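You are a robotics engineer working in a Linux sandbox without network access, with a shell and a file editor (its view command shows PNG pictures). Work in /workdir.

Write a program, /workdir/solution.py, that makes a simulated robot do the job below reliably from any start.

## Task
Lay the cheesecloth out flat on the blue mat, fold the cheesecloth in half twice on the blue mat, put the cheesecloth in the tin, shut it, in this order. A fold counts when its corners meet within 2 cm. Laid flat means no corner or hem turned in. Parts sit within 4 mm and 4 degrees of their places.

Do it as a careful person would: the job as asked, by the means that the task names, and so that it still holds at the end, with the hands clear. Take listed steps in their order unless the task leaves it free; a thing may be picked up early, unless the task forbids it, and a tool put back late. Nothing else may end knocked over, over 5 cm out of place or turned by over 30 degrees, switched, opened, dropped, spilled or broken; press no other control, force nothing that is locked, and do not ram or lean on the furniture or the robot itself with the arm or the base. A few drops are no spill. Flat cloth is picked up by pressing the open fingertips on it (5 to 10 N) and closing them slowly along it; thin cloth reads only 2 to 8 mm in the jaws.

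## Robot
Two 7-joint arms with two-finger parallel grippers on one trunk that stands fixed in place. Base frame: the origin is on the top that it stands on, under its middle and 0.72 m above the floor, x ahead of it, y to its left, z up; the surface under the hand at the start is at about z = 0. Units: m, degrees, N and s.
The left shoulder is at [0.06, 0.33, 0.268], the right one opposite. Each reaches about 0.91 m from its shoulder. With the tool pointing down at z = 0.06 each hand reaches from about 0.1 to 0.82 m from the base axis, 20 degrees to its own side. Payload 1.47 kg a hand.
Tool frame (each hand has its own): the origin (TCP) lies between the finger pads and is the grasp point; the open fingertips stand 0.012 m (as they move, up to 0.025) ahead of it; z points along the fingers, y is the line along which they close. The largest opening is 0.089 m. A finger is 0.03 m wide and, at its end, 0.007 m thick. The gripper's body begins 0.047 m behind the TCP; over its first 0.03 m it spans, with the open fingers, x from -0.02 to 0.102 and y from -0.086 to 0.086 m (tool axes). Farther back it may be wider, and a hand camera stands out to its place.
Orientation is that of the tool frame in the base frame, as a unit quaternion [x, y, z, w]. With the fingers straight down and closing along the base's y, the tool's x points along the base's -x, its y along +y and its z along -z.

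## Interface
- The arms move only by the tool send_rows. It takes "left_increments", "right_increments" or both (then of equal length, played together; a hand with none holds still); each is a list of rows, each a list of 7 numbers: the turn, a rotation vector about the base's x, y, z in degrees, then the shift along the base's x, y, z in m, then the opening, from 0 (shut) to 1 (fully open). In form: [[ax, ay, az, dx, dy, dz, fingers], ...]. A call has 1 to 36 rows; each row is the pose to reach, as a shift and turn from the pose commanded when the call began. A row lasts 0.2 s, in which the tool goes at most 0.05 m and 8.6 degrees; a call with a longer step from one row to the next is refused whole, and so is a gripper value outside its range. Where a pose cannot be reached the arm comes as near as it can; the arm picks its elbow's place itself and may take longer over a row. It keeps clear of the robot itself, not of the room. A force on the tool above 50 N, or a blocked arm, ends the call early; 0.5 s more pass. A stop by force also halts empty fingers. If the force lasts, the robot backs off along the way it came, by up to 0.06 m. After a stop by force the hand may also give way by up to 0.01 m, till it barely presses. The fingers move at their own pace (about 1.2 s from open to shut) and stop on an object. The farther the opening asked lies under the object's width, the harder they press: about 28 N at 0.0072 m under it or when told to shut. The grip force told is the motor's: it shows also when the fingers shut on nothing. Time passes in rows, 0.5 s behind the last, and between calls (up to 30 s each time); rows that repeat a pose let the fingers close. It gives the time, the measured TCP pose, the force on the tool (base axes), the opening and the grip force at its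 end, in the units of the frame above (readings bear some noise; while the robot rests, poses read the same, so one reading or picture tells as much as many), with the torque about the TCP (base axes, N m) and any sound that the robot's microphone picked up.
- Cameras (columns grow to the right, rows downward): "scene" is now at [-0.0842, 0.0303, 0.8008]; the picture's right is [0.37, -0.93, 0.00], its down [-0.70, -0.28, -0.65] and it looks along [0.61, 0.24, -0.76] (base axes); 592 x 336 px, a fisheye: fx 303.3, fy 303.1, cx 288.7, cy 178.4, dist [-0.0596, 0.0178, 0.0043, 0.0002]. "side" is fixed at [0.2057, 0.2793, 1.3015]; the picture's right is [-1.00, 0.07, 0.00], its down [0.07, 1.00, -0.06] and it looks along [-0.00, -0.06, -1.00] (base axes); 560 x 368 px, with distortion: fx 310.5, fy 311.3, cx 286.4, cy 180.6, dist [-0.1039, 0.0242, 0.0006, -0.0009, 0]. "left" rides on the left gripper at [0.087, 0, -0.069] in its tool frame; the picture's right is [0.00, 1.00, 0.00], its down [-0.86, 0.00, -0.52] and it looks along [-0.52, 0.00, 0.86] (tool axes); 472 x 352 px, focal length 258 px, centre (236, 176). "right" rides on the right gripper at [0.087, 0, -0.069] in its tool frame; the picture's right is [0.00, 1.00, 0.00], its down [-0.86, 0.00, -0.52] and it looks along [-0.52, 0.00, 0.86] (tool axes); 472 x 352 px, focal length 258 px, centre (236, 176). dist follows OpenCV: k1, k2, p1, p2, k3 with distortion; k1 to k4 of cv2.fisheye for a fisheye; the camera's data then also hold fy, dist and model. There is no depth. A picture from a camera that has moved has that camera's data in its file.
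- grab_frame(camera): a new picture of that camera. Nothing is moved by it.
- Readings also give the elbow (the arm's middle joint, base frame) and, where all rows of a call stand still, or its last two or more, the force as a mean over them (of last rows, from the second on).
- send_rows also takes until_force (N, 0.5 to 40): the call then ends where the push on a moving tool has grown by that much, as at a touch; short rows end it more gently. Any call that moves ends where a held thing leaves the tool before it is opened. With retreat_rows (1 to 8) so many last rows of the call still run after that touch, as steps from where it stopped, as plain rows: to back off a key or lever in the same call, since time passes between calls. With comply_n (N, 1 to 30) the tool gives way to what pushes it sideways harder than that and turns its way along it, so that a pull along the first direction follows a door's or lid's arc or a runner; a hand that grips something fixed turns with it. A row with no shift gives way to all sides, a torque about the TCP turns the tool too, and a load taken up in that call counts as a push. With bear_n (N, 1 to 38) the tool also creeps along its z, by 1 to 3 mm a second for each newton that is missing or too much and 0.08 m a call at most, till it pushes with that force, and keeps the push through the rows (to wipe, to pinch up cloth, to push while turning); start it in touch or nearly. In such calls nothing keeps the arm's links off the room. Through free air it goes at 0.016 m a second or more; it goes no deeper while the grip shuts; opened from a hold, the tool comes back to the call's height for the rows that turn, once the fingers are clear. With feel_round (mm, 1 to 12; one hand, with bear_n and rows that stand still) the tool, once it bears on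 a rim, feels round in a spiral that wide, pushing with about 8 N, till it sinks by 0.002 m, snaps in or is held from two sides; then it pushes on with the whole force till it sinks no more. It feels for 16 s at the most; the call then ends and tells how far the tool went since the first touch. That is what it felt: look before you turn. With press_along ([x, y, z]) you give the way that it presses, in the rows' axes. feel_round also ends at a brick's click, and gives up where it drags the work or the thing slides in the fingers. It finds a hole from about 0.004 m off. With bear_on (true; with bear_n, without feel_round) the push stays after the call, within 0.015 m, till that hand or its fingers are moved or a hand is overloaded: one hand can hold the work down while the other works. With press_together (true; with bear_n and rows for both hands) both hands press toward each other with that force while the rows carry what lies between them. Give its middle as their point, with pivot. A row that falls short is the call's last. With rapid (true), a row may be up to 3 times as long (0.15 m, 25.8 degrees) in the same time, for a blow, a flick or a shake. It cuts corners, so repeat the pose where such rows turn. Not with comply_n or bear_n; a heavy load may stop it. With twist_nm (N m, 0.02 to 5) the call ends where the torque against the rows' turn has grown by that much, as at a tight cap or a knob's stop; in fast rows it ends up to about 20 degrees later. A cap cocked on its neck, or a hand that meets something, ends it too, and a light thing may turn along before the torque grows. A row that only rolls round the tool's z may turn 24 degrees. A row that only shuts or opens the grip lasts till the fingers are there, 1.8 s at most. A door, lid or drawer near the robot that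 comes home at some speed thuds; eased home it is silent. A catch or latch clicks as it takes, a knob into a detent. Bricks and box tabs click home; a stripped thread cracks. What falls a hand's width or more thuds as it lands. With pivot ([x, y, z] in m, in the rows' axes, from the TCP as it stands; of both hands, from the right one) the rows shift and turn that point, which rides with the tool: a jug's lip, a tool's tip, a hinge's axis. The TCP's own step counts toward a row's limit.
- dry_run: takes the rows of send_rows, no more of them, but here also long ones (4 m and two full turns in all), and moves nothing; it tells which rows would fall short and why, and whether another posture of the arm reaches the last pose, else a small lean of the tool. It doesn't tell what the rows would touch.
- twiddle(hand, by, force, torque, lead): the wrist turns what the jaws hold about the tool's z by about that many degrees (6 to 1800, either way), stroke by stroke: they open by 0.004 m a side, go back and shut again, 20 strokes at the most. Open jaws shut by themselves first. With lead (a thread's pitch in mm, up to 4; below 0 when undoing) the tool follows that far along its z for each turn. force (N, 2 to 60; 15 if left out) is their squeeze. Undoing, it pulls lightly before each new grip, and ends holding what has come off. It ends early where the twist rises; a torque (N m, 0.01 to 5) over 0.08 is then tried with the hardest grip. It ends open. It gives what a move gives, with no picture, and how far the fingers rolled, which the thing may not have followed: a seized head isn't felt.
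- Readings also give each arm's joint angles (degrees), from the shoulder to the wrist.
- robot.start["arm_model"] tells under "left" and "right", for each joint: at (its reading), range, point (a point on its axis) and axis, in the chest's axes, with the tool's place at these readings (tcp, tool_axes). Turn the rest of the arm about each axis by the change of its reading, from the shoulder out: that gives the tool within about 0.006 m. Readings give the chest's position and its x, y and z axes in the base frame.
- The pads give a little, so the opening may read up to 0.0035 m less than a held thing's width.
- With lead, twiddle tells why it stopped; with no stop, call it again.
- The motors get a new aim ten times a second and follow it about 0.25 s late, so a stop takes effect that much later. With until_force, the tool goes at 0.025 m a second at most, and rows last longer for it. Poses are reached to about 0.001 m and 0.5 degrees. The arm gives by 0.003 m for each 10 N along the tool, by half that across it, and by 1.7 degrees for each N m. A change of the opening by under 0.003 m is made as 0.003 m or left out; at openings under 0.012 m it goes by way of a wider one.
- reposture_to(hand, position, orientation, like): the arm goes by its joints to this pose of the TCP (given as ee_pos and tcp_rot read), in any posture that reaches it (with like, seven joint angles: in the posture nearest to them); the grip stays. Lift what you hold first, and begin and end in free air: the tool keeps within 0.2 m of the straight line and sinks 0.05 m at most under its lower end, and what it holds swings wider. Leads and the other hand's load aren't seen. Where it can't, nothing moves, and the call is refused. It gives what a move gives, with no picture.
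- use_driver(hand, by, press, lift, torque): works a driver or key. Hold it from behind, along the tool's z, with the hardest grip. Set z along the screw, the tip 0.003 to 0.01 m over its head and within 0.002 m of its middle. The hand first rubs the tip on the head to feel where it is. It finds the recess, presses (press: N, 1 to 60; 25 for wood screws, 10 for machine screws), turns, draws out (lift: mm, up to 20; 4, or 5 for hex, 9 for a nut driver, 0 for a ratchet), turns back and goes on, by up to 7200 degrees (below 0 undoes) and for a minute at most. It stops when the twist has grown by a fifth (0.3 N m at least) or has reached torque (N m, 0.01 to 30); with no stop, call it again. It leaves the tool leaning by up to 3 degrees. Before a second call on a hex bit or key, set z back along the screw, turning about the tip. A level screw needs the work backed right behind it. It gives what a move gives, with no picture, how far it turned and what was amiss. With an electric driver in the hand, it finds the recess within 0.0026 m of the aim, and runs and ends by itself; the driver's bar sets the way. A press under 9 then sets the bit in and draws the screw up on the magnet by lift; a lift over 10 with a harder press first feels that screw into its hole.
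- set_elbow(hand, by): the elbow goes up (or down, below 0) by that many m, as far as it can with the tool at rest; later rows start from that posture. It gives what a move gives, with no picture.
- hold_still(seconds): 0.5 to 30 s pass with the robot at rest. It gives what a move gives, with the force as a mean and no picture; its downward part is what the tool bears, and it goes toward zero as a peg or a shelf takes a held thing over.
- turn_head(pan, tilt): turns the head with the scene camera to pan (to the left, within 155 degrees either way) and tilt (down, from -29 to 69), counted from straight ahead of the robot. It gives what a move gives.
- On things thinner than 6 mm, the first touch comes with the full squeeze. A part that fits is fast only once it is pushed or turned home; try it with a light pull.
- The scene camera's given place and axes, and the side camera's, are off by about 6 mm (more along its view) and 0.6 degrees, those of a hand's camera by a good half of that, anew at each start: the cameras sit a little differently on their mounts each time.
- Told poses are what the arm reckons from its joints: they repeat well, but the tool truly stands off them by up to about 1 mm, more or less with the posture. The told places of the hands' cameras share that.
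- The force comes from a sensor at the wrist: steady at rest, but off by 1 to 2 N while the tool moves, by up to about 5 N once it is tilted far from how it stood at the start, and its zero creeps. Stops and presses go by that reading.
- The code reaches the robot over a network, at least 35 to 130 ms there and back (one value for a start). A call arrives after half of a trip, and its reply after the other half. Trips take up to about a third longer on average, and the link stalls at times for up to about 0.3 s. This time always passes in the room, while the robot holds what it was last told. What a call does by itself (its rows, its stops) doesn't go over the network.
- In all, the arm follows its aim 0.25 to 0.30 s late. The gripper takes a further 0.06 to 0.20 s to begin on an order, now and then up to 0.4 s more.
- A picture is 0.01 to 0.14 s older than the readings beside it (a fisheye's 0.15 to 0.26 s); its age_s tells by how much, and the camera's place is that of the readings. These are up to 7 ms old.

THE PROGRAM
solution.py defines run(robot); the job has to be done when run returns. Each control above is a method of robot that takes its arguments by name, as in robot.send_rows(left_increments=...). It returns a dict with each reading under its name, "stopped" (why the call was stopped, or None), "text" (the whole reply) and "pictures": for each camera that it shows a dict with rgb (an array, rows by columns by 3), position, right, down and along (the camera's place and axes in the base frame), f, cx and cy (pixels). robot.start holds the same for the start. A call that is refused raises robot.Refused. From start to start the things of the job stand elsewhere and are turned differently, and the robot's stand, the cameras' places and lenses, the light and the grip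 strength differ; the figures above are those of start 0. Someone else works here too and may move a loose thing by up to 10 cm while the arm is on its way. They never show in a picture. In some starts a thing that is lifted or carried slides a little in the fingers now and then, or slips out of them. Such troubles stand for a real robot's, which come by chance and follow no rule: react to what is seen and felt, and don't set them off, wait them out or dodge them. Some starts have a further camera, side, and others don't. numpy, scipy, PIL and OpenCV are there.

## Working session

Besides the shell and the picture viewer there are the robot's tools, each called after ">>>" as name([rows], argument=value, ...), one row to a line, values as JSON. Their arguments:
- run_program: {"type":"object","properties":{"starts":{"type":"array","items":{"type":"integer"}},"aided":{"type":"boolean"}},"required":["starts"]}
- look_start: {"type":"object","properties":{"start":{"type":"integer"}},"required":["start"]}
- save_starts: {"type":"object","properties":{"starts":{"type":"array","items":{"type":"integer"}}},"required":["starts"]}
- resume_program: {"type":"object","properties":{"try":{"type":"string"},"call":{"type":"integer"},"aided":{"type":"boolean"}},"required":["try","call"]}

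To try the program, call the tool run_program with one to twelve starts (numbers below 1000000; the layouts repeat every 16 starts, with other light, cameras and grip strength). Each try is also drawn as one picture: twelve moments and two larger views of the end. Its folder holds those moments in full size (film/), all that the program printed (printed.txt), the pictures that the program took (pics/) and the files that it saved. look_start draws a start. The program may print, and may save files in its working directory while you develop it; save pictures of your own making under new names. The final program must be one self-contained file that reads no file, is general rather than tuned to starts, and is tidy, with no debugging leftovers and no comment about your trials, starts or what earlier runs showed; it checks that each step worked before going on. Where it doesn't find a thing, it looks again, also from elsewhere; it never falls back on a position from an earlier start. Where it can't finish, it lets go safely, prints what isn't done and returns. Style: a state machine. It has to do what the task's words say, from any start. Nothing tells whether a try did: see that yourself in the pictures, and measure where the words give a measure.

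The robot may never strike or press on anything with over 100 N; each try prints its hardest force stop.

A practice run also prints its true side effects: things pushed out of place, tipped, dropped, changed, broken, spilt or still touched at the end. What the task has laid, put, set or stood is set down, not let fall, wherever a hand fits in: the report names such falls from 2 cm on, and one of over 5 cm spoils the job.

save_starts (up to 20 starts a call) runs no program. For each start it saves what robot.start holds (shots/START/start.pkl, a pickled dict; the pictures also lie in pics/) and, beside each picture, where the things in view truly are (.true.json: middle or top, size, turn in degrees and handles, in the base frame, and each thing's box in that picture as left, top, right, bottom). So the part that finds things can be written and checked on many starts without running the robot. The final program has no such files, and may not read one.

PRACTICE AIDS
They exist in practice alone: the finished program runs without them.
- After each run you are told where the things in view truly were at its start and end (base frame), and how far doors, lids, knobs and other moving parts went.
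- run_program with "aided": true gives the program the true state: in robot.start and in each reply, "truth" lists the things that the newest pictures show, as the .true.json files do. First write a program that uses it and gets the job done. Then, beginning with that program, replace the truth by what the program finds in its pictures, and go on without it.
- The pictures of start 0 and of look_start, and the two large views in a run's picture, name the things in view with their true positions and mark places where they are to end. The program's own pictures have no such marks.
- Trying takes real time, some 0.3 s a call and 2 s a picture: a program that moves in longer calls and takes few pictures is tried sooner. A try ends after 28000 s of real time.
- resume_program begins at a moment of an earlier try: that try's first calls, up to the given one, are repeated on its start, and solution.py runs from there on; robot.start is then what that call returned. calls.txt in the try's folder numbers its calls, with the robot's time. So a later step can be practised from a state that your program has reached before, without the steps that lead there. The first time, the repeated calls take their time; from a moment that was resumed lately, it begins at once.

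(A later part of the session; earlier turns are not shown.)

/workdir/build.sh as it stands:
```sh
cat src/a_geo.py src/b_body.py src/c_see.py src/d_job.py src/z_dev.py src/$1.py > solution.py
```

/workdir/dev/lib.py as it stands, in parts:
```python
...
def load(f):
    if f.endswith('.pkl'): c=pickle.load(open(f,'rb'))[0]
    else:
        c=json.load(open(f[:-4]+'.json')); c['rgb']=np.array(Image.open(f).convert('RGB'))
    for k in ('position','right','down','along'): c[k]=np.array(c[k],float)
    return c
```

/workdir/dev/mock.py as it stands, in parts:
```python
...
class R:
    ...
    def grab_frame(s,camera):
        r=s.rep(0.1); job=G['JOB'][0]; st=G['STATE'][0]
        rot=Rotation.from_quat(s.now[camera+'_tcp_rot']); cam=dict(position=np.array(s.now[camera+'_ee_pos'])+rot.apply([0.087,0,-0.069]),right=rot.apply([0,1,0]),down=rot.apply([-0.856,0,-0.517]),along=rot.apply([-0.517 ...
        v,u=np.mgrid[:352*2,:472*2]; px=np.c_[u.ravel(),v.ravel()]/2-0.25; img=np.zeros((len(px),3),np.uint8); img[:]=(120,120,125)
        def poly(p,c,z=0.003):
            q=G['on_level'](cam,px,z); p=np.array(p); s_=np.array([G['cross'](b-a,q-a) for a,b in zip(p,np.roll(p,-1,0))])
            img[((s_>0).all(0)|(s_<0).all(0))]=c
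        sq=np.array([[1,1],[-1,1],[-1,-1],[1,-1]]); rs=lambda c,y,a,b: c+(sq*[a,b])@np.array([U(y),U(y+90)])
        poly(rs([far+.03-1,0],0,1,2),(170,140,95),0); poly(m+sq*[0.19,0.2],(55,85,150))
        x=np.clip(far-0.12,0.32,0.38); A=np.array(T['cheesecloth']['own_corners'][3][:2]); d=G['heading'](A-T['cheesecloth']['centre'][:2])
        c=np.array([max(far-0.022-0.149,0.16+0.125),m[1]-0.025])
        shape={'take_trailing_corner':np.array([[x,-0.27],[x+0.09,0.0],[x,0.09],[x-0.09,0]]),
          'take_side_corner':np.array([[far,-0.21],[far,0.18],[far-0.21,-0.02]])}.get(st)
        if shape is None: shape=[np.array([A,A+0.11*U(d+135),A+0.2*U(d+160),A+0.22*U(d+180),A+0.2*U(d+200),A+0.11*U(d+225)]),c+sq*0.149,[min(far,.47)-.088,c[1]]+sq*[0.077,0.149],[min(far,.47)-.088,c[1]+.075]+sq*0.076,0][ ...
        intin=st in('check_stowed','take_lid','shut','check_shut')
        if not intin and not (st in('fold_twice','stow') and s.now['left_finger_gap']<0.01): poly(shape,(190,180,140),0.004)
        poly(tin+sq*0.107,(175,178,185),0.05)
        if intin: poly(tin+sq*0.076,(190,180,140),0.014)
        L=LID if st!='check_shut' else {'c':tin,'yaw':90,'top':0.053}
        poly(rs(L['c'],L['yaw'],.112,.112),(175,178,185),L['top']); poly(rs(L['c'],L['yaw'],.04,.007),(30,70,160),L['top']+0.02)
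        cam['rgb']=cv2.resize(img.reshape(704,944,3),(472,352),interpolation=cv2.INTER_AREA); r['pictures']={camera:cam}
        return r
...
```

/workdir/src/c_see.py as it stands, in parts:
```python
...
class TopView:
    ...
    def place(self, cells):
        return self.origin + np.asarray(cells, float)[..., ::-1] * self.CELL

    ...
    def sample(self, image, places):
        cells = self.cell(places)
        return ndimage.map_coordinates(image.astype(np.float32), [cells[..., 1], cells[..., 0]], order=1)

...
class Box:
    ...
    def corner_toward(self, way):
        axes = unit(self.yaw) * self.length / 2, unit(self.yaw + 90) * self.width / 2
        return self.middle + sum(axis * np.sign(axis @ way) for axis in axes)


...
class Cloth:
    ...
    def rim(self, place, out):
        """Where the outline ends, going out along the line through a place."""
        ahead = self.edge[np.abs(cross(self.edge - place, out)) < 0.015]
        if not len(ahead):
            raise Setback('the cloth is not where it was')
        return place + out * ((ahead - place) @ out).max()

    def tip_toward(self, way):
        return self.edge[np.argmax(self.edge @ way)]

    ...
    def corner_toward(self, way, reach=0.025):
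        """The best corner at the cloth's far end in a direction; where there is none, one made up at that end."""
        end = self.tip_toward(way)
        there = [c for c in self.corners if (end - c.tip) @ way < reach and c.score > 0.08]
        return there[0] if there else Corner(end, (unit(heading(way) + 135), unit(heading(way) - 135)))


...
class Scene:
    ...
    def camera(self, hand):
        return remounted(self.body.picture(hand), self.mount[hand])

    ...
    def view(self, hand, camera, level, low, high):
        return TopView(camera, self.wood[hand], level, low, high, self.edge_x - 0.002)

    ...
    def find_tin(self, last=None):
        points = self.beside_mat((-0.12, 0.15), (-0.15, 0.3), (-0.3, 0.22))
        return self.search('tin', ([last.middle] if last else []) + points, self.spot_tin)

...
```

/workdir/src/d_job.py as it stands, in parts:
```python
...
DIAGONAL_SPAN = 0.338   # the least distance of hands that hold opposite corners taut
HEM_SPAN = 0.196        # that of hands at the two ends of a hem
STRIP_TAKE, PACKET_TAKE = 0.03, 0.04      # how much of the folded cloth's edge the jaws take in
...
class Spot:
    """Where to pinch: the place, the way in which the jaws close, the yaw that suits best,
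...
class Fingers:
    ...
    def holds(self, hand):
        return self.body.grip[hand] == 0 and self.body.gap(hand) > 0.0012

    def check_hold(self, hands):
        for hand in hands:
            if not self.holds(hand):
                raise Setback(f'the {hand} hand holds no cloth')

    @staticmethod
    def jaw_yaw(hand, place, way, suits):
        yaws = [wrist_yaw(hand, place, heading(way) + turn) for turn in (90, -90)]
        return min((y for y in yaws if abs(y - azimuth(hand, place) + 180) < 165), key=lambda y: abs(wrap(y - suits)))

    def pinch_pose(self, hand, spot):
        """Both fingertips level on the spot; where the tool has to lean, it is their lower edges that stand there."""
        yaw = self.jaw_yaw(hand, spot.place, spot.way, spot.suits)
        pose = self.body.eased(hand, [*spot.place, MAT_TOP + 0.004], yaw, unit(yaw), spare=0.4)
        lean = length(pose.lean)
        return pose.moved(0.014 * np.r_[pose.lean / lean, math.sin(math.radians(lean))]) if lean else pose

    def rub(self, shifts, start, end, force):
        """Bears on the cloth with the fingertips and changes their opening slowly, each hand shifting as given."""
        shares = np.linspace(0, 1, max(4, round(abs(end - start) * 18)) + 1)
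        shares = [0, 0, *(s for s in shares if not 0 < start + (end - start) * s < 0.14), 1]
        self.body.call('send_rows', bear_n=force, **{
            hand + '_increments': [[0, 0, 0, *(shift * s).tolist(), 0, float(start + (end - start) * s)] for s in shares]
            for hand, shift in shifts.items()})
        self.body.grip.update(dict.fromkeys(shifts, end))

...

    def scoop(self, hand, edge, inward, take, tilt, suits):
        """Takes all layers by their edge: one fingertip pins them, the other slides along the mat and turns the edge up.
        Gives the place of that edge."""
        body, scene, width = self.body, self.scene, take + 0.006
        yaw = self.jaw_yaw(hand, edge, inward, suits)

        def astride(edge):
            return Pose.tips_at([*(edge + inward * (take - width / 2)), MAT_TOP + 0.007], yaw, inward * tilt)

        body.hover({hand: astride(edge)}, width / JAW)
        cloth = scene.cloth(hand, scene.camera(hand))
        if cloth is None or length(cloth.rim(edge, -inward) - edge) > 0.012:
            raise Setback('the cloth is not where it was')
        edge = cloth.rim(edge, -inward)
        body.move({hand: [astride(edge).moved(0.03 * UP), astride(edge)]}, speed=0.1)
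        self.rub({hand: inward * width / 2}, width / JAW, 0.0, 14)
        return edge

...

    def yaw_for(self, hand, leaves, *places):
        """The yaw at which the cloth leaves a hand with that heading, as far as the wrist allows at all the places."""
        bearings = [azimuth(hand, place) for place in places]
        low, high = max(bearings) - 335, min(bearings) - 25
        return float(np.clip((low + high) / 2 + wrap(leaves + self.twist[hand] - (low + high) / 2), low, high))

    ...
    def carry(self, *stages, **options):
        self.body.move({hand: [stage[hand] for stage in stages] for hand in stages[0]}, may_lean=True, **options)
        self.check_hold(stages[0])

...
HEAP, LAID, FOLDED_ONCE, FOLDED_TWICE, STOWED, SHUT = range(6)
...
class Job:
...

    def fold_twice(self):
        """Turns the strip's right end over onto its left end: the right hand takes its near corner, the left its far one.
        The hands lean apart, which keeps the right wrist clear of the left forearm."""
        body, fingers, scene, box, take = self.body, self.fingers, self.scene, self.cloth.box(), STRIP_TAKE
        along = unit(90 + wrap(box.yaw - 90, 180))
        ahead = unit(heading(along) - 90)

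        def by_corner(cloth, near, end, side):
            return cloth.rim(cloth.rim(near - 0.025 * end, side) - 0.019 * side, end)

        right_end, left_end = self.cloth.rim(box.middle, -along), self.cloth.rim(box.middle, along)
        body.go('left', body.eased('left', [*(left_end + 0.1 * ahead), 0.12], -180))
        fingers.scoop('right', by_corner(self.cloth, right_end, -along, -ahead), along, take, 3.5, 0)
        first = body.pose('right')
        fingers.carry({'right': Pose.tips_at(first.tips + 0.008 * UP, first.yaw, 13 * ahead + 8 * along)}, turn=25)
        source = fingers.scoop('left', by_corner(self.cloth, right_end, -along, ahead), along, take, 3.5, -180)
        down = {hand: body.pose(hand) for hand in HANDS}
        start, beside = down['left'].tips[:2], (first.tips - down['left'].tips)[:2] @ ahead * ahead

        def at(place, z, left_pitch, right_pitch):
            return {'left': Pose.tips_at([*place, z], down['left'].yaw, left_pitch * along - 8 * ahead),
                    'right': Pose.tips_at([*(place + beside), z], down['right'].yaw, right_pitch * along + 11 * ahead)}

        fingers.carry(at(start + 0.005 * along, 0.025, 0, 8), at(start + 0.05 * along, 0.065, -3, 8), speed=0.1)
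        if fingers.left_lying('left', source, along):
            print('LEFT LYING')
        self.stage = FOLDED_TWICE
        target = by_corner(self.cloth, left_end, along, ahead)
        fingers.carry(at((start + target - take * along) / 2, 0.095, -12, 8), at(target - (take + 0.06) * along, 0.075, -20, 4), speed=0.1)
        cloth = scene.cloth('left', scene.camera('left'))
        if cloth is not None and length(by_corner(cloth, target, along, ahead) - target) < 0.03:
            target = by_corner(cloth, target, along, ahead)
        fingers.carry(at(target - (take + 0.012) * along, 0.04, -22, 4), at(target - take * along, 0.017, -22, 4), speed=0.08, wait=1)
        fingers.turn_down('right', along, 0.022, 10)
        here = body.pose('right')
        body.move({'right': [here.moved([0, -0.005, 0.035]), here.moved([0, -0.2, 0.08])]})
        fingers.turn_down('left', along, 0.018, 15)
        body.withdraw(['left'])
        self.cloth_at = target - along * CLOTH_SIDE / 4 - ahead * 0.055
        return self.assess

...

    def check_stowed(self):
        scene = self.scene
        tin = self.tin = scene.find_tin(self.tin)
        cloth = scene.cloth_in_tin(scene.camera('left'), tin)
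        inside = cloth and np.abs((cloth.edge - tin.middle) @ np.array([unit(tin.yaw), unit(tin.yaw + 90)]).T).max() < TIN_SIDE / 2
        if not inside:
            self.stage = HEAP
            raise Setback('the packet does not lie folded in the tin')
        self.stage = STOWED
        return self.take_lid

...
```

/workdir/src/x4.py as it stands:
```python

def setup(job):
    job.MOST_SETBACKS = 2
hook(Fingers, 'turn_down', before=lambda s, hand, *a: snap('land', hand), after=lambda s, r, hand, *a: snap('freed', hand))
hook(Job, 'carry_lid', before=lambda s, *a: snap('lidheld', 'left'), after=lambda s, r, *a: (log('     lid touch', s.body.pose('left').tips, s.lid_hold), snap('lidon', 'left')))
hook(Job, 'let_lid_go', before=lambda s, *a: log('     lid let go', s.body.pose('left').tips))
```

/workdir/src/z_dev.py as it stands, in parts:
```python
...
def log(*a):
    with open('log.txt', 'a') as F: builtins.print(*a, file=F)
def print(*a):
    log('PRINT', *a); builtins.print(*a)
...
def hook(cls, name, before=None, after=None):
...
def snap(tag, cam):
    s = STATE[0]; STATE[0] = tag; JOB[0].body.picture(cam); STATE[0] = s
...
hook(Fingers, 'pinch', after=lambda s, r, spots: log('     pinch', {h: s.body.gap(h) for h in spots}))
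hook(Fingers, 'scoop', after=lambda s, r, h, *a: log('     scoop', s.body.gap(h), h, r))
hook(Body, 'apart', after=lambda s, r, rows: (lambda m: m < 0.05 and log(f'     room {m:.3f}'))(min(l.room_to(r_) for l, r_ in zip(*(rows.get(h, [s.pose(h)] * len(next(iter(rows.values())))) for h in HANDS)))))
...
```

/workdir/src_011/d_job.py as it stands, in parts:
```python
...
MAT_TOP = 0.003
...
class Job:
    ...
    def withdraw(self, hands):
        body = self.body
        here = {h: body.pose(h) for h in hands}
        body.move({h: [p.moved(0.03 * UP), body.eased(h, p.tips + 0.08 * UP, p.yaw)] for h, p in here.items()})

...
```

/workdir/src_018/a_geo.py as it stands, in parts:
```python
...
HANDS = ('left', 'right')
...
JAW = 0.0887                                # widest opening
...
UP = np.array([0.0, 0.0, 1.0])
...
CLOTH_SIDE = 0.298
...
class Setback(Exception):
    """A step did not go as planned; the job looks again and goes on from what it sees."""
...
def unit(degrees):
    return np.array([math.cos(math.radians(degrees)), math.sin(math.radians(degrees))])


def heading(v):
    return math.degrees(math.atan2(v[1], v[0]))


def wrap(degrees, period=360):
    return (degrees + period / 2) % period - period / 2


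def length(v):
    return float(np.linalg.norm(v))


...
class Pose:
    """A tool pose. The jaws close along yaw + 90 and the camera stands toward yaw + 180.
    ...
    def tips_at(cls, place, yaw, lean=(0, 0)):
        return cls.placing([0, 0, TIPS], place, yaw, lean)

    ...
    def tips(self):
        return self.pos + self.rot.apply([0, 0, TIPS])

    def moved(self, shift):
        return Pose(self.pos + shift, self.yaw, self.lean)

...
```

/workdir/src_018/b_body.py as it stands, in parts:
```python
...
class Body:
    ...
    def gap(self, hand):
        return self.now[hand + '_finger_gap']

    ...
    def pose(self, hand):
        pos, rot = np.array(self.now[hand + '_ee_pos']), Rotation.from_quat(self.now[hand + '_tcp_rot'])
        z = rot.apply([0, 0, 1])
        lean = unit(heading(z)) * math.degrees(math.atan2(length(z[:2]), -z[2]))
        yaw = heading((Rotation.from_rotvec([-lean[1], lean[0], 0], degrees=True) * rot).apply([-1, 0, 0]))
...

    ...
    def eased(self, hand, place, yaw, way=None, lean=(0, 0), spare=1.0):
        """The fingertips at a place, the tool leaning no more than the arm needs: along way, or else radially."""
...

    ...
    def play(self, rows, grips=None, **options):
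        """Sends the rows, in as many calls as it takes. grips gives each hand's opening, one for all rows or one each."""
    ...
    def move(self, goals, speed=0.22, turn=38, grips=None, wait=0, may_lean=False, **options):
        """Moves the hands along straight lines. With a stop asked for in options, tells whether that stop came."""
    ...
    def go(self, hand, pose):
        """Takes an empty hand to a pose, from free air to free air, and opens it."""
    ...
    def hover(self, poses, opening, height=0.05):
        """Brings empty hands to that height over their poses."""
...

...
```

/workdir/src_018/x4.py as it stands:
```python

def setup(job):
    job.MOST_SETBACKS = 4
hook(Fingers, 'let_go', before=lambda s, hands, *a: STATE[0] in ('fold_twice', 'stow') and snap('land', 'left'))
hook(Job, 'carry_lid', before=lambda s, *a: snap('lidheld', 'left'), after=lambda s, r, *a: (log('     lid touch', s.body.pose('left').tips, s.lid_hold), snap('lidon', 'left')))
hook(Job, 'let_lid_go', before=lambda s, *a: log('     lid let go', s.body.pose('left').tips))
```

```bash
cd /workdir; cp -r src src_020; python3 - <<'EOF'
import re
p='/workdir/src/d_job.py'; s=open(p).read()
a=s.index('    def pinch_pose('); b=s.index('    def rub(')
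s=s[:a]+'''    @staticmethod
    def on_edge(pose):
        """Where the tool leans across its jaws, it is the lower edges of the fingertips that are to stand on their place."""
        across = pose.lean @ unit(pose.yaw)
        return pose.moved(0.014 * np.sign(round(across)) * np.r_[unit(pose.yaw), math.sin(math.radians(across))])

    def pinch_pose(self, hand, spot):
        yaw = self.jaw_yaw(hand, spot.place, spot.way, spot.suits)
        return self.on_edge(self.body.eased(hand, [*spot.place, MAT_TOP + 0.004], yaw, unit(yaw), spare=0.4))

'''+s[b:]
a=s.index('    def scoop('); b=s.index('    def yaw_for(')
s=s[:a]+'''    def scoop(self, spots, take, leans):
        """Takes all layers by their edge: one fingertip pins them, the other slides along the mat and pushes the edge up to it.
        The spots lie on that edge; the left hand's camera checks them once more. Gives the hands' poses."""
        body, scene, width = self.body, self.scene, take + 0.006

        def astride(hand, edge):
            spot = spots[hand]
            yaw = self.jaw_yaw(hand, edge, spot.way, spot.suits)
            return self.on_edge(Pose.tips_at([*(edge + spot.way * (take - width / 2)), MAT_TOP + 0.007], yaw, leans[hand]))

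        body.hover({hand: astride(hand, spot.place) for hand, spot in spots.items()}, width / JAW)
        cloth, first = scene.cloth('left', scene.camera('left')), spots['left']
        shift = cloth and cloth.rim(first.place, -first.way) - first.place
        if cloth is None or length(shift) > 0.012:
            raise Setback('the cloth is not where it was')
        poses = {hand: astride(hand, spot.place + shift) for hand, spot in spots.items()}
        body.move({hand: [pose.moved(0.03 * UP), pose] for hand, pose in poses.items()}, speed=0.1)
        self.rub({hand: spot.way * width / 2 for hand, spot in spots.items()}, width / JAW, 0.0, 14)
        return {hand: body.pose(hand) for hand in spots}

    def left_lying(self, spot):
        """Whether a layer still lies where the left hand has lifted an edge."""
        cloth = self.scene.cloth('left', self.scene.camera('left'))
        probes = spot.place + spot.way * np.arange(0.005, 0.02, 0.002)[:, None]
        return cloth is not None and cloth.view.sample(cloth.mask, probes).mean() > 0.3

    def unscoop(self, hands, outward, opening=0.4):
        """Lets a scooped edge go: the inner finger stays, and the outer one makes room for the edge to spring back."""
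        shares, rows = np.array([0.25, 0.5, 0.75, 1, 1, 1]), {}
        for hand in hands:
            here = self.body.pose(hand)
            shift = np.r_[outward, abs(math.sin(math.radians(here.lean @ outward)))] * opening * JAW / 2
            rows[hand] = [here.moved(shift * share) for share in shares]
        self.body.play(rows, dict.fromkeys(hands, shares * opening))

'''+s[b:]
a=s.index('    def fold_twice('); b=s.index('    def check_stowed(')
s=s[:a]+'''    def fold_twice(self):
        """Lifts the strip by its right end, lays half of it down again toward the left, and brings the held end back
        onto the other. The left hand takes the far corner; the hands lean apart, which keeps the arms clear of each other."""
        body, fingers, scene, cloth, box = self.body, self.fingers, self.scene, self.cloth, self.cloth.box()
        along = unit(90 + wrap(box.yaw - 90, 180))
        ahead, end = unit(heading(along) - 90), cloth.rim(box.middle, -along)
        far, near = (cloth.rim(end + 0.03 * along, side) - 0.03 * along for side in (ahead, -ahead))
        spots = {'left': Spot(cloth.rim(far - 0.02 * ahead, -along), along, -180, 90),
                 'right': Spot(cloth.rim(near + 0.012 * ahead, -along), along, 0, 90)}
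        body.go('left', body.eased('left', [*(far + 0.2 * along), 0.1], -180))
        down = fingers.scoop(spots, STRIP_TAKE, {'left': 4 * along, 'right': 3 * along + 14 * ahead})
        start, beside = down['left'].tips[:2], (down['right'].tips - down['left'].tips)[:2] @ ahead

        def at(place, z, pitch=-12, turn=0.0):
            side, left = unit(turn), unit(turn + 90)
            return {'left': Pose.tips_at([*place, z], turn - 180, pitch * left - 6 * side),
                    'right': Pose.tips_at([*(place + beside * side), z + 0.002], turn, 7 * left + 14 * side)}

        fingers.carry(at(start + 0.005 * along, 0.025, 0, heading(ahead)), at(start + 0.04 * along, 0.07, -4), speed=0.1)
        if fingers.left_lying(spots['left']):
            print('LEFT LYING')
        self.stage, x, y = FOLDED_TWICE, min(scene.mat_high[0], 0.47) - 0.035, scene.mat_low[1] + 0.02
        fingers.carry(at((x, y + 0.1), 0.2), at((x, y + 0.02), 0.29), at((x, y), 0.30), speed=0.12, wait=3)
        fingers.carry(at((x, y + 0.04), 0.27), at((x, y + 0.14), 0.2), at((x, y + 0.24), 0.125), at((x, y + 0.24), 0.10),
                      at((x, y + 0.16), 0.085, -6), speed=0.1)
        cloth = scene.cloth('left', scene.camera('left'))
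        if cloth is None:
            raise Setback('the cloth is not in sight')
        corner = cloth.tip_toward(unit(-45))
        target = cloth.rim(cloth.rim(corner + [0, 0.025], unit(0)) - [0.02, 0], unit(-90)) + [0, STRIP_TAKE]
        fingers.carry(at(target + [0, 0.02], 0.045, -6), at(target, 0.025, -6), at(target, 0.013, -6), speed=0.06)
        fingers.unscoop(HANDS, unit(-90))
        body.move({hand: body.pose(hand).moved(0.06 * UP) for hand in HANDS})
        body.move({'right': body.pose('right').moved([0, -0.2, 0.04])})
        self.cloth_at = target + [-0.055, 0.045]
        return self.assess

    # ---- the tin

    def stow(self):
        """Takes the packet by its four loose corners, so that none can shift, and lays it down along the tin's diagonal."""
        body, fingers, scene, box = self.body, self.fingers, self.scene, self.cloth.box()
        tin = self.tin = scene.find_tin(self.tin)
        out, drop = unit(wrap(box.yaw, 90) - 45), CLOTH_SIDE / math.sqrt(2) + 0.005 - PACKET_TAKE
        spot = Spot(self.cloth.rim(box.corner_toward(out), out), -out, -135, heading(-out))
        here, diagonal = fingers.scoop({'left': spot}, PACKET_TAKE, {'left': -6 * out})['left'], unit(tin.yaw - 45)

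        def raised(back, z):
            return {'left': body.eased('left', [*(here.tips[:2] - out * back), z], here.yaw)}

        def over_tin(offset, z):
            return {'left': body.eased('left', [*(tin.middle + diagonal * offset), z], here.yaw + wrap(heading(diagonal) - heading(out)), spare=0.4)}

        fingers.carry(raised(0.005, 0.025), raised(0.04, 0.07), speed=0.1)
        if fingers.left_lying(spot):
            print('LEFT LYING')
        fingers.carry(raised(0.1, drop + 0.08), speed=0.1)
        fingers.carry(over_tin(-0.1, drop + 0.08), speed=0.12, wait=3)
        scene.camera('left')
        fingers.carry(over_tin(-0.1, drop + 0.025), over_tin(-0.06, drop - 0.025), over_tin(0.025, 0.075), over_tin(0.06, 0.04),
                      over_tin(0.072, 0.014), speed=0.08, wait=1)
        fingers.unscoop(['left'], diagonal, 0.3)
        body.withdraw(['left'])
        return self.check_stowed

'''+s[b:]
s=s.replace('HEM_SPAN = 0.196 ','HEM_SPAN = 0.207 ')
open(p,'w').write(s)
p='/workdir/src/z_dev.py'; s=open(p).read()
s=s.replace("hook(Fingers, 'scoop', after=lambda s, r, h, *a: log('     scoop', s.body.gap(h), h, r))","hook(Fingers, 'scoop', after=lambda s, r, *a: [log('     scoop', s.body.gap(h), h, p.tips) for h, p in r.items()])")
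open(p,'w').write(s)
p='/workdir/src/x4.py'; s=open(p).read()
s=s.replace("hook(Fingers, 'turn_down', before=lambda s, hand, *a: snap('land', hand), after=lambda s, r, hand, *a: snap('freed', hand))","hook(Fingers, 'unscoop', before=lambda s, *a: snap('land', 'left'), after=lambda s, r, *a: snap('freed', 'left'))")
open(p,'w').write(s)
p='/workdir/dev/mock.py'; s=open(p).read()
s=s.replace("[min(far,.47)-.088,c[1]+.075]+sq*0.076,0]","[min(far,.47)-.09,m[1]-0.2+0.085+0.076]+sq*0.076,0]")
s=s.replace("not (st in('fold_twice','stow') and s.now['left_finger_gap']<0.01)","not (st in('fold_twice','stow') and s.now['left_finger_gap']<0.01 and (st,job.stage)!=('fold_twice',3))")
open(p,'w').write(s)
EOF
sh build.sh x4; nproc; printf '%s\n' 0 1 2 4 13 14 | xargs -P2 -I{} sh -c 'python3 dev/mock.py {} 2>&1 | tail -4 | sed "s/^/{}: /"; grep room /tmp/mock_start{}/log.txt | tr -d "\n"; echo'
```

```text
2
1: The cloth lies folded in the shut tin.
1: ['check_shut'] 37
     room 0.046     room 0.049     room 0.049
0: The cloth lies folded in the shut tin.
0: ['check_shut'] 38
     room 0.049     room 0.049
2: The cloth lies folded in the shut tin.
2: ['check_shut'] 36
     room 0.046     room 0.049     room 0.049
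4: The cloth lies folded in the shut tin.
4: ['check_shut'] 40
     room 0.047     room 0.049     room 0.049
13: The cloth lies folded in the shut tin.
13: ['check_shut'] 45
     room 0.049     room 0.049
14: The cloth lies folded in the shut tin.
14: ['check_shut'] 42
     room 0.049     room 0.049
```

```bash
cd /workdir; grep -E "assess|B\(|calib|PRINT" runs/020_start113/log.txt | cut -c1-220 | head -40; python3 - <<'EOF'
import pickle,glob
f=sorted(glob.glob('/workdir/runs/020_start113/p014*'))[0]
p=pickle.load(open(f,'rb'))
for t in p[1]['truth']: print(t)
EOF
grep -n "lay" runs/020_start113/moves.txt | head -8 | cut -c1-420
```

```text
     calib right (array([0.0357, 0.0504]), array([0.4149, 0.4491])) [ 3.   0.5 -1.4] [ 0.18 -0.31  0.04] wood -0.348 edge None
     calib left (array([0.0355, 0.0503]), array([0.4156, 0.4501])) [-2.5 -1.7 -1. ] [-0.13 -0.16  0.05] wood -0.361 edge 0.4497727475044643
31.7 == assess (stage 0; call 18)
37.2 pic 9 assess own [[0.127, -0.19, 0.001], [0.116, -0.099, 0.001], [0.158, -0.024, 0.002], [0.363, -0.167, 0.001]] open 0.37 top 0.059
     B([ 0.2126 -0.1152] yaw 23.2 0.2371 x 0.2156 top 0.0000) fill 0.635 sight 1.00 sides [0.122 0.122 0.225 0.228]
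     B([ 0.2812 -0.0395] yaw 156.6 0.2577 x 0.2220 top 0.0000) fill 0.590 sight 0.80 sides [0.196 0.137 0.21  0.222]
     B([0.3093 0.2048] yaw 89.3 0.3029 x 0.1344 top 0.0000) fill 0.768 sight 0.81 sides [0.135 0.27  0.075 0.273]
     B([ 0.3286 -0.0492] yaw 51.4 0.2901 x 0.2710 top 0.0000) fill 0.672 sight 0.73 sides [0.166 0.3   0.158 0.28 ]
     B([ 0.3808 -0.0358] yaw 140.5 0.2802 x 0.1941 top 0.0000) fill 0.712 sight 0.57 sides [0.157 0.192 0.252 0.205]
193.3 == assess (stage 1; call 80)
199.9 pic 14 assess own [[0.151, 0.376, 0.005], [0.443, 0.362, 0.012], [0.429, 0.068, 0.002], [0.136, 0.086, 0.004]] open 0.99 top 0.013
     B([0.2891 0.2258] yaw 176.7 0.3006 x 0.2986 top 0.0000) fill 0.968 sight 0.93 sides [0.293 0.287 0.29  0.293]
201.1 pic 15 assess own [[0.151, 0.376, 0.005], [0.443, 0.362, 0.012], [0.429, 0.068, 0.002], [0.136, 0.086, 0.004]] open 0.99 top 0.013
     B([0.2894 0.2253] yaw 86.4 0.3006 x 0.3000 top 0.0000) fill 0.963 sight 0.93 sides [0.293 0.288 0.291 0.294]
PRINT assess: the cloth does not lie as it should
201.1 == assess (stage 0; call 86)
202.6 pic 16 assess own [[0.151, 0.376, 0.005], [0.443, 0.362, 0.012], [0.429, 0.068, 0.002], [0.136, 0.086, 0.004]] open 0.99 top 0.013
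     B([0.2889 0.2248] yaw 176.6 0.2999 x 0.2978 top 0.0000) fill 0.970 sight 0.94 sides [0.293 0.287 0.292 0.293]
203.7 pic 17 assess own [[0.151, 0.376, 0.005], [0.443, 0.362, 0.012], [0.429, 0.068, 0.002], [0.136, 0.086, 0.004]] open 0.99 top 0.013
     B([0.2893 0.2259] yaw 176.6 0.3002 x 0.2990 top 0.0000) fill 0.967 sight 0.93 sides [0.293 0.288 0.291 0.294]
     B([0.2844 0.1825] yaw 96.6 0.3355 x 0.1541 top 0.0000) fill 0.684 sight 0.93 sides [0.052 0.267 0.132 0.317]
     B([0.3821 0.0412] yaw 55.7 0.3049 x 0.1742 top 0.0000) fill 0.730 sight 0.76 sides [0.053 0.285 0.145 0.315]
304.5 == assess (stage 1; call 127)
310.4 pic 20 assess own [[0.137, 0.083, 0.005], [0.15, 0.373, 0.009], [0.443, 0.371, 0.001], [0.42, 0.086, 0.013]] open 0.99 top 0.013
     B([0.289  0.2281] yaw 178.1 0.3024 x 0.2999 top 0.0000) fill 0.957 sight 0.95 sides [0.292 0.289 0.277 0.296]
311.4 pic 21 assess own [[0.137, 0.083, 0.005], [0.15, 0.373, 0.009], [0.443, 0.371, 0.001], [0.42, 0.086, 0.013]] open 0.99 top 0.013
     B([0.2891 0.2291] yaw 177.9 0.3016 x 0.3009 top 0.0000) fill 0.956 sight 0.95 sides [0.291 0.289 0.279 0.295]
346.2 == assess (stage 2; call 145)
353.4 pic 22 assess own [[0.383, 0.082, 0.004], [0.387, 0.378, 0.004], [0.404, 0.399, 0.004], [0.414, 0.112, 0.014]] open 0.55 top 0.02
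     B([0.3337 0.2375] yaw 92.7 0.3152 x 0.1717 top 0.0000) fill 0.917 sight 1.00 sides [0.152 0.301 0.16  0.293]
PRINT assess: the cloth does not lie as it should
PRINT Not done: lay the cloth out flat, fold it once, fold it again, put it in the tin, shut the tin
PRINT ['give_up'] 1350
{'name': 'cheesecloth', 'centre': [0.291, 0.223, 0.004], 'corners': [[0.136, 0.086, 0.004], [0.429, 0.068, 0.002], [0.443, 0.362, 0.012], [0.151, 0.376, 0.005]], 'top_z': 0.013, 'own_corners': [[0.151, 0.376, 0.005], [0.443, 0.362, 0.012], [0.429, 0.068, 0.002], [0.136, 0.086, 0.004]], 'lies_open': 0.99}
{'name': 'blue mat', 'top': [0.225, 0.25, 0.003], 'size': [0.4, 0.38], 'yaw': 90.0}
{'name': 'tin', 'top': [0.302, 0.59, 0.004], 'size': [0.208, 0.208], 'yaw': 90.0}
{'name': 'tin lid', 'centre': [0.008, 0.719, 0.02], 'size': [0.224, 0.224, 0.04], 'yaw': -37.0, 'tilt': 0, 'foot_top_z': [0.0, 0.04]}
{'name': 'tin', 'centre': [0.302, 0.59, 0.025], 'size': [0.214, 0.214, 0.05], 'yaw': 90.0, 'tilt': 0, 'foot_top_z': [0.0, 0.05]}
74:179.4 +3.6 send_rows move<carry<lay | l [0.3686 0.2696 0.289 ] -180 [-5.  0.] g2.9 J[45, -32, -26, 128, -12, 86, 24] F[-0.2, 0.1, -0.2] | r [0.3711 0.0793 0.2902] -182 [ 0. -0.] g2.9 J[45, 7, 9, 94, -2, 79, 56] F[-0.5, -0.4, 0.1]
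75:180.9 +1.5 send_rows move<stretch<lay | l [0.3693 0.2808 0.2894] -180 [-5.  0.] g2.9 J[44, -32, -27, 128, -12, 86, 23] F[0.0, -2.3, -0.2] | r [0.3703 0.0678 0.2905] -182 [ 0. -0.] g2.9 J[44, 5, 9, 97, -1, 78, 55] F[-0.1, 2.0, 0.1] stopped in row 4 (left hand): the force on the tool changed by as much as was asked; the commanded pose now lies on the row's line, as far along as the tool got
76:183.8 +2.9 send_rows move<carry<lay | l [0.4888 0.3303 0.2426] -180 [-0.  0.] g2.9 J[43, -12, -39, 120, -8, 70, 7] F[-0.1, 0.1, 0.0] | r [0.4909 0.122  0.2424] -182 [-0.  0.] g2.9 J[41, 32, 8, 67, -4, 81, 51] F[0.2, -0.5, -0.1]
77:188.1 +4.3 send_rows move<carry<lay | l [0.182  0.3283 0.0275] -180 [-30.  -0.] g2.9 J[38, -24, -43, 169, -17, 61, 14] F[-1.0, -0.7, -0.5] | r [0.1702 0.1219 0.0276] -182 [-0. -0.] g2.9 J[60, 16, 16, 129, -8, 35, 84] F[-0.1, -0.3, 0.1]
78:189.3 +1.2 send_rows move<carry<lay | l [0.1654 0.3284 0.0124] -180 [-35.   0.] g2.9 J[41, -15, -45, 168, -12, 58, 10] F[0.5, -2.7, 10.4] | r [0.1496 0.1215 0.0095] -182 [-0. -0.] g2.9 J[62, 18, 16, 130, -9, 32, 87] F[0.1, -0.4, 0.3]
79:192.0 +2.7 send_rows rub<lay | l [0.1635 0.349  0.0109] -180 [-35.  -0.] g40.0 J[38, -15, -47, 168, -16, 58, 8] F[-0.5, -0.8, 0.2] | r [0.1499 0.1015 0.0084] -182 [-0.  0.] g40.0 J[61, 16, 16, 135, -8, 30, 86] F[-0.2, -0.1, -0.2]
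80:193.3 +1.3 send_rows move<withdraw<lay | l [0.2172 0.3597 0.1009] -180 [-30.  -5.] g40.0 J[32, -31, -42, 157, -16, 79, 7] F[-0.8, -0.7, -0.7] | r [0.1492 0.1016 0.0992] -182 [-0.  0.] g40.0 J[59, 3, 19, 132, -1, 45, 81] F[0.1, -1.2, 0.3]
121:291.1 +3.1 send_rows move<carry<lay | l [0.3684 0.2708 0.2898] -182 [-5.  0.] g2.9 J[47, -32, -28, 128, -13, 86, 23] F[-0.4, 0.1, -0.3] | r [0.3706 0.0815 0.2901] -178 [ 0. -0.] g2.9 J[48, 7, 6, 94, -1, 79, 52] F[-0.1, 0.2, 0.0]
```

```bash
cd /workdir; sed -i 's/return ((cloth.edge > self.scene.mat_low - 0.03) \& (cloth.edge < self.scene.mat_high + 0.03)).all()/return ((cloth.edge > self.scene.mat_low - 0.03) \& (cloth.edge < self.scene.mat_high + 0.036)).all()/' src/d_job.py
cat > src/x7.py <<'EOF'

def setup(job):
    job.MOST_SETBACKS = 1
    job.take_lid = lambda: None
    job.free_hands = lambda: None
hook(Fingers, 'unscoop', before=lambda s, *a: snap('land', 'left'), after=lambda s, r, *a: snap('freed', 'left'))
EOF
sh build.sh x7
```

```text
(no output)
```

>>> run_program(starts=[114,116,118,125,126,119], aided=true)

```text
start 114: the program ran to its end; ended at 210 s after 99 calls; force stops 0; side effects: none; picture: runs/021_start114/film.png
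truly, at the start (base frame, m): cheesecloth middle [0.231, -0.187, 0.016], its own corners [[0.134, -0.193, 0.004], [0.153, -0.105, 0.001], [0.207, -0.071, 0.001], [0.358, -0.258, 0.002]], 36% lying open; blue mat top [0.275, 0.25, 0.003], turned 90.0 degrees; tin top [0.352, 0.59, 0.004], turned 90.0 degrees; tin lid middle [0.025, 0.634, 0.02], turned 78.0 degrees; tin middle [0.352, 0.59, 0.025], turned 90.0 degrees
truly, at the end (base frame, m): cheesecloth middle [0.344, 0.161, 0.012], its own corners [[0.334, 0.081, 0.004], [0.453, 0.109, 0.004], [0.452, 0.121, 0.006], [0.345, 0.171, 0.009]], 31% lying open; blue mat top [0.275, 0.25, 0.003], turned 90.0 degrees; tin top [0.352, 0.59, 0.004], turned 90.0 degrees; tin lid middle [0.025, 0.634, 0.02], turned 78.0 degrees
assess: the cloth does not lie as it should
Not done: lay the cloth out flat, fold it once, fold it again, put it in the tin, shut the tin
['give_up'] 617

start 116: the program ran to its end; ended at 199 s after 95 calls; force stops 0; side effects: none; picture: runs/021_start116/film.png
truly, at the start (base frame, m): cheesecloth middle [0.307, -0.13, 0.018], its own corners [[0.217, -0.14, 0.001], [0.213, -0.053, 0.001], [0.297, -0.019, 0.001], [0.443, -0.204, 0.001]], 36% lying open; blue mat top [0.325, 0.25, 0.003], turned 90.0 degrees; tin top [0.402, 0.59, 0.004], turned 90.0 degrees; tin lid middle [-0.012, 0.582, 0.02], turned 94.0 degrees; tin middle [0.402, 0.59, 0.025], turned 90.0 degrees
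truly, at the end (base frame, m): cheesecloth middle [0.397, 0.173, 0.01], its own corners [[0.455, 0.086, 0.005], [0.466, 0.124, 0.004], [0.462, 0.106, 0.008], [0.452, 0.105, 0.007]], 27% lying open; blue mat top [0.325, 0.25, 0.003], turned 90.0 degrees; tin top [0.402, 0.59, 0.004], turned 90.0 degrees; tin lid middle [-0.012, 0.582, 0.02], turned 94.0 degrees
assess: the cloth does not lie as it should
Not done: lay the cloth out flat, fold it once, fold it again, put it in the tin, shut the tin
['give_up'] 560

start 118: the program ran to its end; ended at 209 s after 98 calls; force stops 0; side effects: none; picture: runs/021_start118/film.png
truly, at the start (base frame, m): cheesecloth middle [0.391, -0.155, 0.019], its own corners [[0.297, -0.158, 0.002], [0.332, -0.068, 0.001], [0.385, -0.034, 0.001], [0.516, -0.242, 0.001]], 36% lying open; blue mat top [0.325, 0.2, 0.003], turned 90.0 degrees; tin top [0.402, 0.54, 0.004], turned 90.0 degrees; tin lid middle [0.097, 0.535, 0.02], turned 104.0 degrees
truly, at the end (base frame, m): cheesecloth middle [0.403, 0.139, 0.01], its own corners [[0.463, 0.056, 0.005], [0.478, 0.084, 0.004], [0.473, 0.071, 0.012], [0.465, 0.069, 0.005]], 27% lying open; blue mat top [0.325, 0.2, 0.003], turned 90.0 degrees; tin top [0.402, 0.54, 0.004], turned 90.0 degrees; tin lid middle [0.097, 0.535, 0.02], turned 104.0 degrees; tin middle [0.402, 0.54, 0.025], turned 90.0 degrees
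assess: the cloth does not lie as it should
Not done: lay the cloth out flat, fold it once, fold it again, put it in the tin, shut the tin
['give_up'] 601

start 125: the program ran to its end; ended at 139 s after 61 calls; force stops 0; side effects: strain cloth is still touched; picture: runs/021_start125/film.png
truly, at the start (base frame, m): cheesecloth middle [0.237, -0.185, 0.018], its own corners [[0.155, -0.244, 0.003], [0.156, -0.139, 0.001], [0.166, -0.095, 0.001], [0.389, -0.193, 0.002]], 36% lying open; blue mat top [0.275, 0.15, 0.003], turned 90.0 degrees; tin top [0.352, 0.49, 0.004], turned 90.0 degrees; tin lid middle [0.044, 0.563, 0.02], turned 48.0 degrees
truly, at the end (base frame, m): cheesecloth middle [0.446, 0.066, 0.184], its own corners [[0.407, 0.17, 0.275], [0.441, 0.193, 0.039], [0.414, -0.02, 0.048], [0.409, -0.02, 0.275]], 13% lying open; blue mat top [0.275, 0.15, 0.003], turned 90.0 degrees; tin top [0.352, 0.49, 0.004], turned 90.0 degrees; tin lid middle [0.044, 0.563, 0.02], turned 48.0 degrees; tin middle [0.352, 0.49, 0.025], turned 90.0 degrees
lay: the hands do not hold the ends of one hem
Not done: lay the cloth out flat, fold it once, fold it again, put it in the tin, shut the tin
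['give_up'] 422

start 126: the program ran to its end; ended at 176 s after 82 calls; force stops 0; side effects: strain cloth is still touched; picture: runs/021_start126/film.png
truly, at the start (base frame, m): cheesecloth middle [0.354, -0.195, 0.018], its own corners [[0.252, -0.19, 0.001], [0.313, -0.118, 0.001], [0.398, -0.07, 0.008], [0.459, -0.304, 0.002]], 37% lying open; blue mat top [0.325, 0.15, 0.003], turned 90.0 degrees; tin top [0.402, 0.49, 0.004], turned 90.0 degrees; tin lid middle [0.092, 0.561, 0.02], turned -90.0 degrees
truly, at the end (base frame, m): cheesecloth middle [0.395, 0.134, 0.011], its own corners [[0.46, 0.274, 0.004], [0.467, 0.272, 0.004], [0.458, 0.032, 0.049], [0.457, 0.031, 0.032]], 45% lying open; blue mat top [0.325, 0.15, 0.003], turned 90.0 degrees; tin top [0.402, 0.49, 0.004], turned 90.0 degrees; tin lid middle [0.092, 0.561, 0.02], turned -90.0 degrees
fold_twice: stopped in row 4 (right hand): the held thing left the tool; the commanded pose is now the measured one
Not done: fold it again, put it in the tin, shut the tin
['give_up'] 454

start 119: the program ran to its end; ended at 277 s after 122 calls; force stops 0; side effects: none; picture: runs/021_start119/film.png
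truly, at the start (base frame, m): cheesecloth middle [0.321, -0.179, 0.015], its own corners [[0.231, -0.191, 0.003], [0.227, -0.106, 0.001], [0.303, -0.061, 0.001], [0.462, -0.234, 0.001]], 35% lying open; blue mat top [0.275, 0.25, 0.003], turned 90.0 degrees; tin top [0.352, 0.59, 0.004], turned 90.0 degrees; tin lid middle [0.025, 0.585, 0.02], turned 125.0 degrees; tin middle [0.352, 0.59, 0.025], turned 90.0 degrees
truly, at the end (base frame, m): cheesecloth middle [0.374, 0.188, 0.009], its own corners [[0.435, 0.109, 0.004], [0.448, 0.133, 0.004], [0.443, 0.121, 0.008], [0.441, 0.122, 0.005]], 26% lying open; blue mat top [0.275, 0.25, 0.003], turned 90.0 degrees; tin top [0.352, 0.59, 0.004], turned 90.0 degrees; tin lid middle [0.025, 0.585, 0.02], turned 125.0 degrees
assess: the cloth does not lie as it should
Not done: lay the cloth out flat, fold it once, fold it again, put it in the tin, shut the tin
['give_up'] 869
```

```bash
cd /workdir; python3 dev/seq.py runs/021_*; for n in 116 118 119 114; do echo "--- $n"; sed -n '/== fold_twice/,$p' runs/021_start$n/log.txt | grep -E "pic|scoop|B\(|PRINT" | cut -c1-200 | tail -16; done
```

```text
021_start114 
   H@21 p27 d T p32 s372 hv S p27 L@49 s213 [12:open 1.0] F1@61 p27/27 s271 [13:5,11] F2@78 sc24 sc27 [19:125] !the cloth does not lie as it! !lay the cloth out flat, fold!
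021_start116 
   H@21 p27 d T p23 s363 hv S p27 L@46 s213 [12:open 0.99] F1@57 p27/27 s282 [13:4,8] F2@74 sc51 sc23 [19:40] !the cloth does not lie as it! !lay the cloth out flat, fold!
021_start118 
   H@23 p29 d T p29 s355 hv S p29 L@48 s213 [13:open 1.0] F1@59 p29/29 s280 [14:7,8] F2@77 sc68 sc32 [20:32] !the cloth does not lie as it! !lay the cloth out flat, fold!
021_start119 
   H@21 p27 d T p36 s335 d T p27 s333 d T p27 s361 hv S p32 L@73 s212 [14:open 1.0] F1@84 p27/27 s282 [15:2,3] F2@101 sc64 sc48 [21:27] !the cloth does not lie as it! !lay the cloth out flat, fold!
021_start125 
   H@21 p29 d T p31 s334 d T p29 s340 hv S p29 L@59 s187 !the hands do not hold the en! !lay the cloth out flat, fold!
021_start126 
   H@21 p27 d T p27 s359 hv S p27 L@46 s213 [12:open 0.99] F1@58 p27/27 s282 [13:5,7] F2@75 sc63 sc21 !stopped in row 4 (right hand! !fold it again, put it in the!
--- 116
170.1 pic 14 fold_twice own [[0.455, 0.382, 0.004], [0.462, 0.379, 0.005], [0.463, 0.084, 0.005], [0.459, 0.083, 0.004]] open 0.52 top 0.019
     B([0.3822 0.207 ] yaw 89.7 0.2493 x 0.1697 top 0.0000) fill 0.714 sight 0.51 sides [0.184 0.245 0.163 0.168]
     scoop 0.0051 left [0.4475 0.11   0.0048]
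     scoop 0.0023 right [0.3405 0.1134 0.0072]
175.6 pic 15 fold_twice own [[0.46, 0.377, 0.004], [0.467, 0.373, 0.005], [0.463, 0.153, 0.062], [0.452, 0.154, 0.061]] open 0.38 top 0.081
     B([0.3682 0.2513] yaw 152.4 0.2452 x 0.1610 top 0.0000) fill 0.700 sight 0.51 sides [0.193 0.181 0.128 0.144]
184.9 pic 16 fold_twice own [[0.458, 0.101, 0.006], [0.465, 0.131, 0.005], [0.453, 0.227, 0.085], [0.442, 0.228, 0.083]] open 0.31 top 0.102
     B([0.3854 0.1853] yaw 89.6 0.1976 x 0.1580 top 0.0000) fill 0.738 sight 0.76 sides [0.127 0.17  0.141 0.181]
188.0 pic 17 land own [[0.455, 0.088, 0.008], [0.465, 0.125, 0.005], [0.463, 0.126, 0.014], [0.452, 0.127, 0.012]] open 0.26 top 0.031
189.9 pic 18 freed own [[0.455, 0.086, 0.005], [0.466, 0.124, 0.004], [0.462, 0.106, 0.008], [0.452, 0.105, 0.007]] open 0.27 top 0.025
199.0 pic 19 assess own [[0.455, 0.086, 0.005], [0.466, 0.124, 0.004], [0.462, 0.106, 0.008], [0.452, 0.105, 0.007]] open 0.27 top 0.025
     B([0.3925 0.1688] yaw 87.8 0.1630 x 0.1586 top 0.0000) fill 0.923 sight 1.00 sides [0.153 0.152 0.136 0.153]
PRINT assess: the cloth does not lie as it should
PRINT Not done: lay the cloth out flat, fold it once, fold it again, put it in the tin, shut the tin
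PRINT ['give_up'] 560
--- 118
178.9 pic 15 fold_twice own [[0.456, 0.326, 0.004], [0.463, 0.327, 0.006], [0.463, 0.03, 0.004], [0.455, 0.03, 0.004]] open 0.52 top 0.019
     B([0.3808 0.158 ] yaw 88.9 0.2530 x 0.1703 top 0.0000) fill 0.710 sight 0.51 sides [0.182 0.251 0.166 0.172]
     scoop 0.0068 left [0.4458 0.0574 0.0038]
     scoop 0.0032 right [0.3389 0.0596 0.0075]
184.8 pic 16 fold_twice own [[0.46, 0.32, 0.004], [0.467, 0.319, 0.006], [0.463, 0.1, 0.064], [0.453, 0.099, 0.058]] open 0.4 top 0.077
     B([0.3715 0.1979] yaw 153.0 0.2392 x 0.1567 top 0.0000) fill 0.709 sight 0.48 sides [0.187 0.159 0.149 0.145]
194.2 pic 17 fold_twice own [[0.46, 0.063, 0.005], [0.474, 0.089, 0.004], [0.456, 0.178, 0.089], [0.445, 0.178, 0.083]] open 0.31 top 0.1
     B([0.395  0.1565] yaw 90.0 0.1930 x 0.1580 top 0.0000) fill 0.751 sight 0.76 sides [0.086 0.186 0.142 0.188]
197.1 pic 18 land own [[0.462, 0.057, 0.005], [0.477, 0.084, 0.004], [0.474, 0.091, 0.017], [0.463, 0.09, 0.011]] open 0.27 top 0.032
199.0 pic 19 freed own [[0.463, 0.056, 0.005], [0.478, 0.084, 0.004], [0.473, 0.071, 0.012], [0.465, 0.069, 0.005]] open 0.27 top 0.033
208.4 pic 20 assess own [[0.463, 0.056, 0.005], [0.478, 0.084, 0.004], [0.473, 0.071, 0.012], [0.465, 0.069, 0.005]] open 0.27 top 0.034
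     B([0.398  0.1385] yaw 90.0 0.1630 x 0.1620 top 0.0000) fill 0.939 sight 1.00 sides [0.156 0.135 0.137 0.162]
PRINT assess: the cloth does not lie as it should
PRINT Not done: lay the cloth out flat, fold it once, fold it again, put it in the tin, shut the tin
PRINT ['give_up'] 601
--- 119
247.7 pic 16 fold_twice own [[0.454, 0.377, 0.004], [0.456, 0.377, 0.006], [0.457, 0.08, 0.006], [0.454, 0.079, 0.004]] open 0.51 top 0.014
     B([0.3787 0.2004] yaw 89.2 0.2410 x 0.1602 top 0.0000) fill 0.723 sight 0.51 sides [0.172 0.239 0.155 0.167]
     scoop 0.0064 left [0.4415 0.1062 0.0051]
     scoop 0.0048 right [0.3352 0.112  0.0074]
253.4 pic 17 fold_twice own [[0.461, 0.369, 0.004], [0.464, 0.37, 0.007], [0.457, 0.148, 0.064], [0.453, 0.147, 0.058]] open 0.4 top 0.079
     B([0.3694 0.2431] yaw 152.4 0.2269 x 0.1551 top 0.0000) fill 0.693 sight 0.48 sides [0.176 0.16  0.141 0.146]
262.9 pic 18 fold_twice own [[0.433, 0.11, 0.004], [0.446, 0.134, 0.004], [0.449, 0.228, 0.086], [0.445, 0.227, 0.08]] open 0.31 top 0.1
     B([0.3653 0.206 ] yaw 89.2 0.1882 x 0.1644 top 0.0000) fill 0.705 sight 0.71 sides [0.117 0.177 0.147 0.186]
265.9 pic 19 land own [[0.435, 0.11, 0.004], [0.447, 0.133, 0.004], [0.445, 0.14, 0.016], [0.441, 0.138, 0.01]] open 0.26 top 0.03
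267.8 pic 20 freed own [[0.435, 0.109, 0.004], [0.448, 0.133, 0.004], [0.443, 0.121, 0.008], [0.441, 0.122, 0.005]] open 0.26 top 0.026
276.6 pic 21 assess own [[0.435, 0.109, 0.004], [0.448, 0.133, 0.004], [0.443, 0.121, 0.008], [0.441, 0.122, 0.005]] open 0.26 top 0.027
     B([0.3655 0.1895] yaw 0.0 0.1650 x 0.1590 top 0.0000) fill 0.927 sight 1.00 sides [0.155 0.139 0.15  0.157]
PRINT assess: the cloth does not lie as it should
PRINT Not done: lay the cloth out flat, fold it once, fold it again, put it in the tin, shut the tin
PRINT ['give_up'] 869
--- 114
179.4 pic 14 fold_twice own [[0.448, 0.393, 0.004], [0.457, 0.387, 0.004], [0.459, 0.092, 0.005], [0.455, 0.095, 0.004]] open 0.5 top 0.02
     B([0.3775 0.221 ] yaw 90.0 0.2580 x 0.1710 top 0.0000) fill 0.706 sight 0.51 sides [0.186 0.253 0.162 0.176]
     scoop 0.0024 left [0.4443 0.118  0.0047]
     scoop 0.0027 right [0.3367 0.1241 0.0072]
185.7 pic 15 fold_twice own [[0.455, 0.387, 0.004], [0.463, 0.38, 0.004], [0.458, 0.162, 0.061], [0.421, 0.099, 0.004]] open 0.45 top 0.079
     B([0.38   0.2425] yaw 90.0 0.2850 x 0.1740 top 0.0000) fill 0.624 sight 0.51 sides [0.19  0.274 0.066 0.2  ]
195.0 pic 16 fold_twice own [[0.323, 0.077, 0.004], [0.45, 0.118, 0.009], [0.447, 0.23, 0.083], [0.357, 0.218, 0.014]] open 0.36 top 0.101
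     B([0.3355 0.1845] yaw 0.0 0.2350 x 0.2170 top 0.0000) fill 0.550 sight 0.69 sides [0.123 0.203 0.202 0.174]
197.9 pic 17 land own [[0.325, 0.085, 0.004], [0.45, 0.117, 0.009], [0.45, 0.142, 0.012], [0.354, 0.208, 0.01]] open 0.3 top 0.04
199.8 pic 18 freed own [[0.335, 0.061, 0.004], [0.451, 0.11, 0.006], [0.448, 0.123, 0.009], [0.348, 0.185, 0.01]] open 0.31 top 0.04
209.6 pic 19 assess own [[0.334, 0.081, 0.004], [0.453, 0.109, 0.004], [0.452, 0.121, 0.006], [0.345, 0.171, 0.009]] open 0.31 top 0.04
     B([0.3445 0.1478] yaw 10.1 0.2150 x 0.1839 top 0.0000) fill 0.756 sight 1.00 sides [0.177 0.147 0.194 0.146]
PRINT assess: the cloth does not lie as it should
PRINT Not done: lay the cloth out flat, fold it once, fold it again, put it in the tin, shut the tin
PRINT ['give_up'] 617
```

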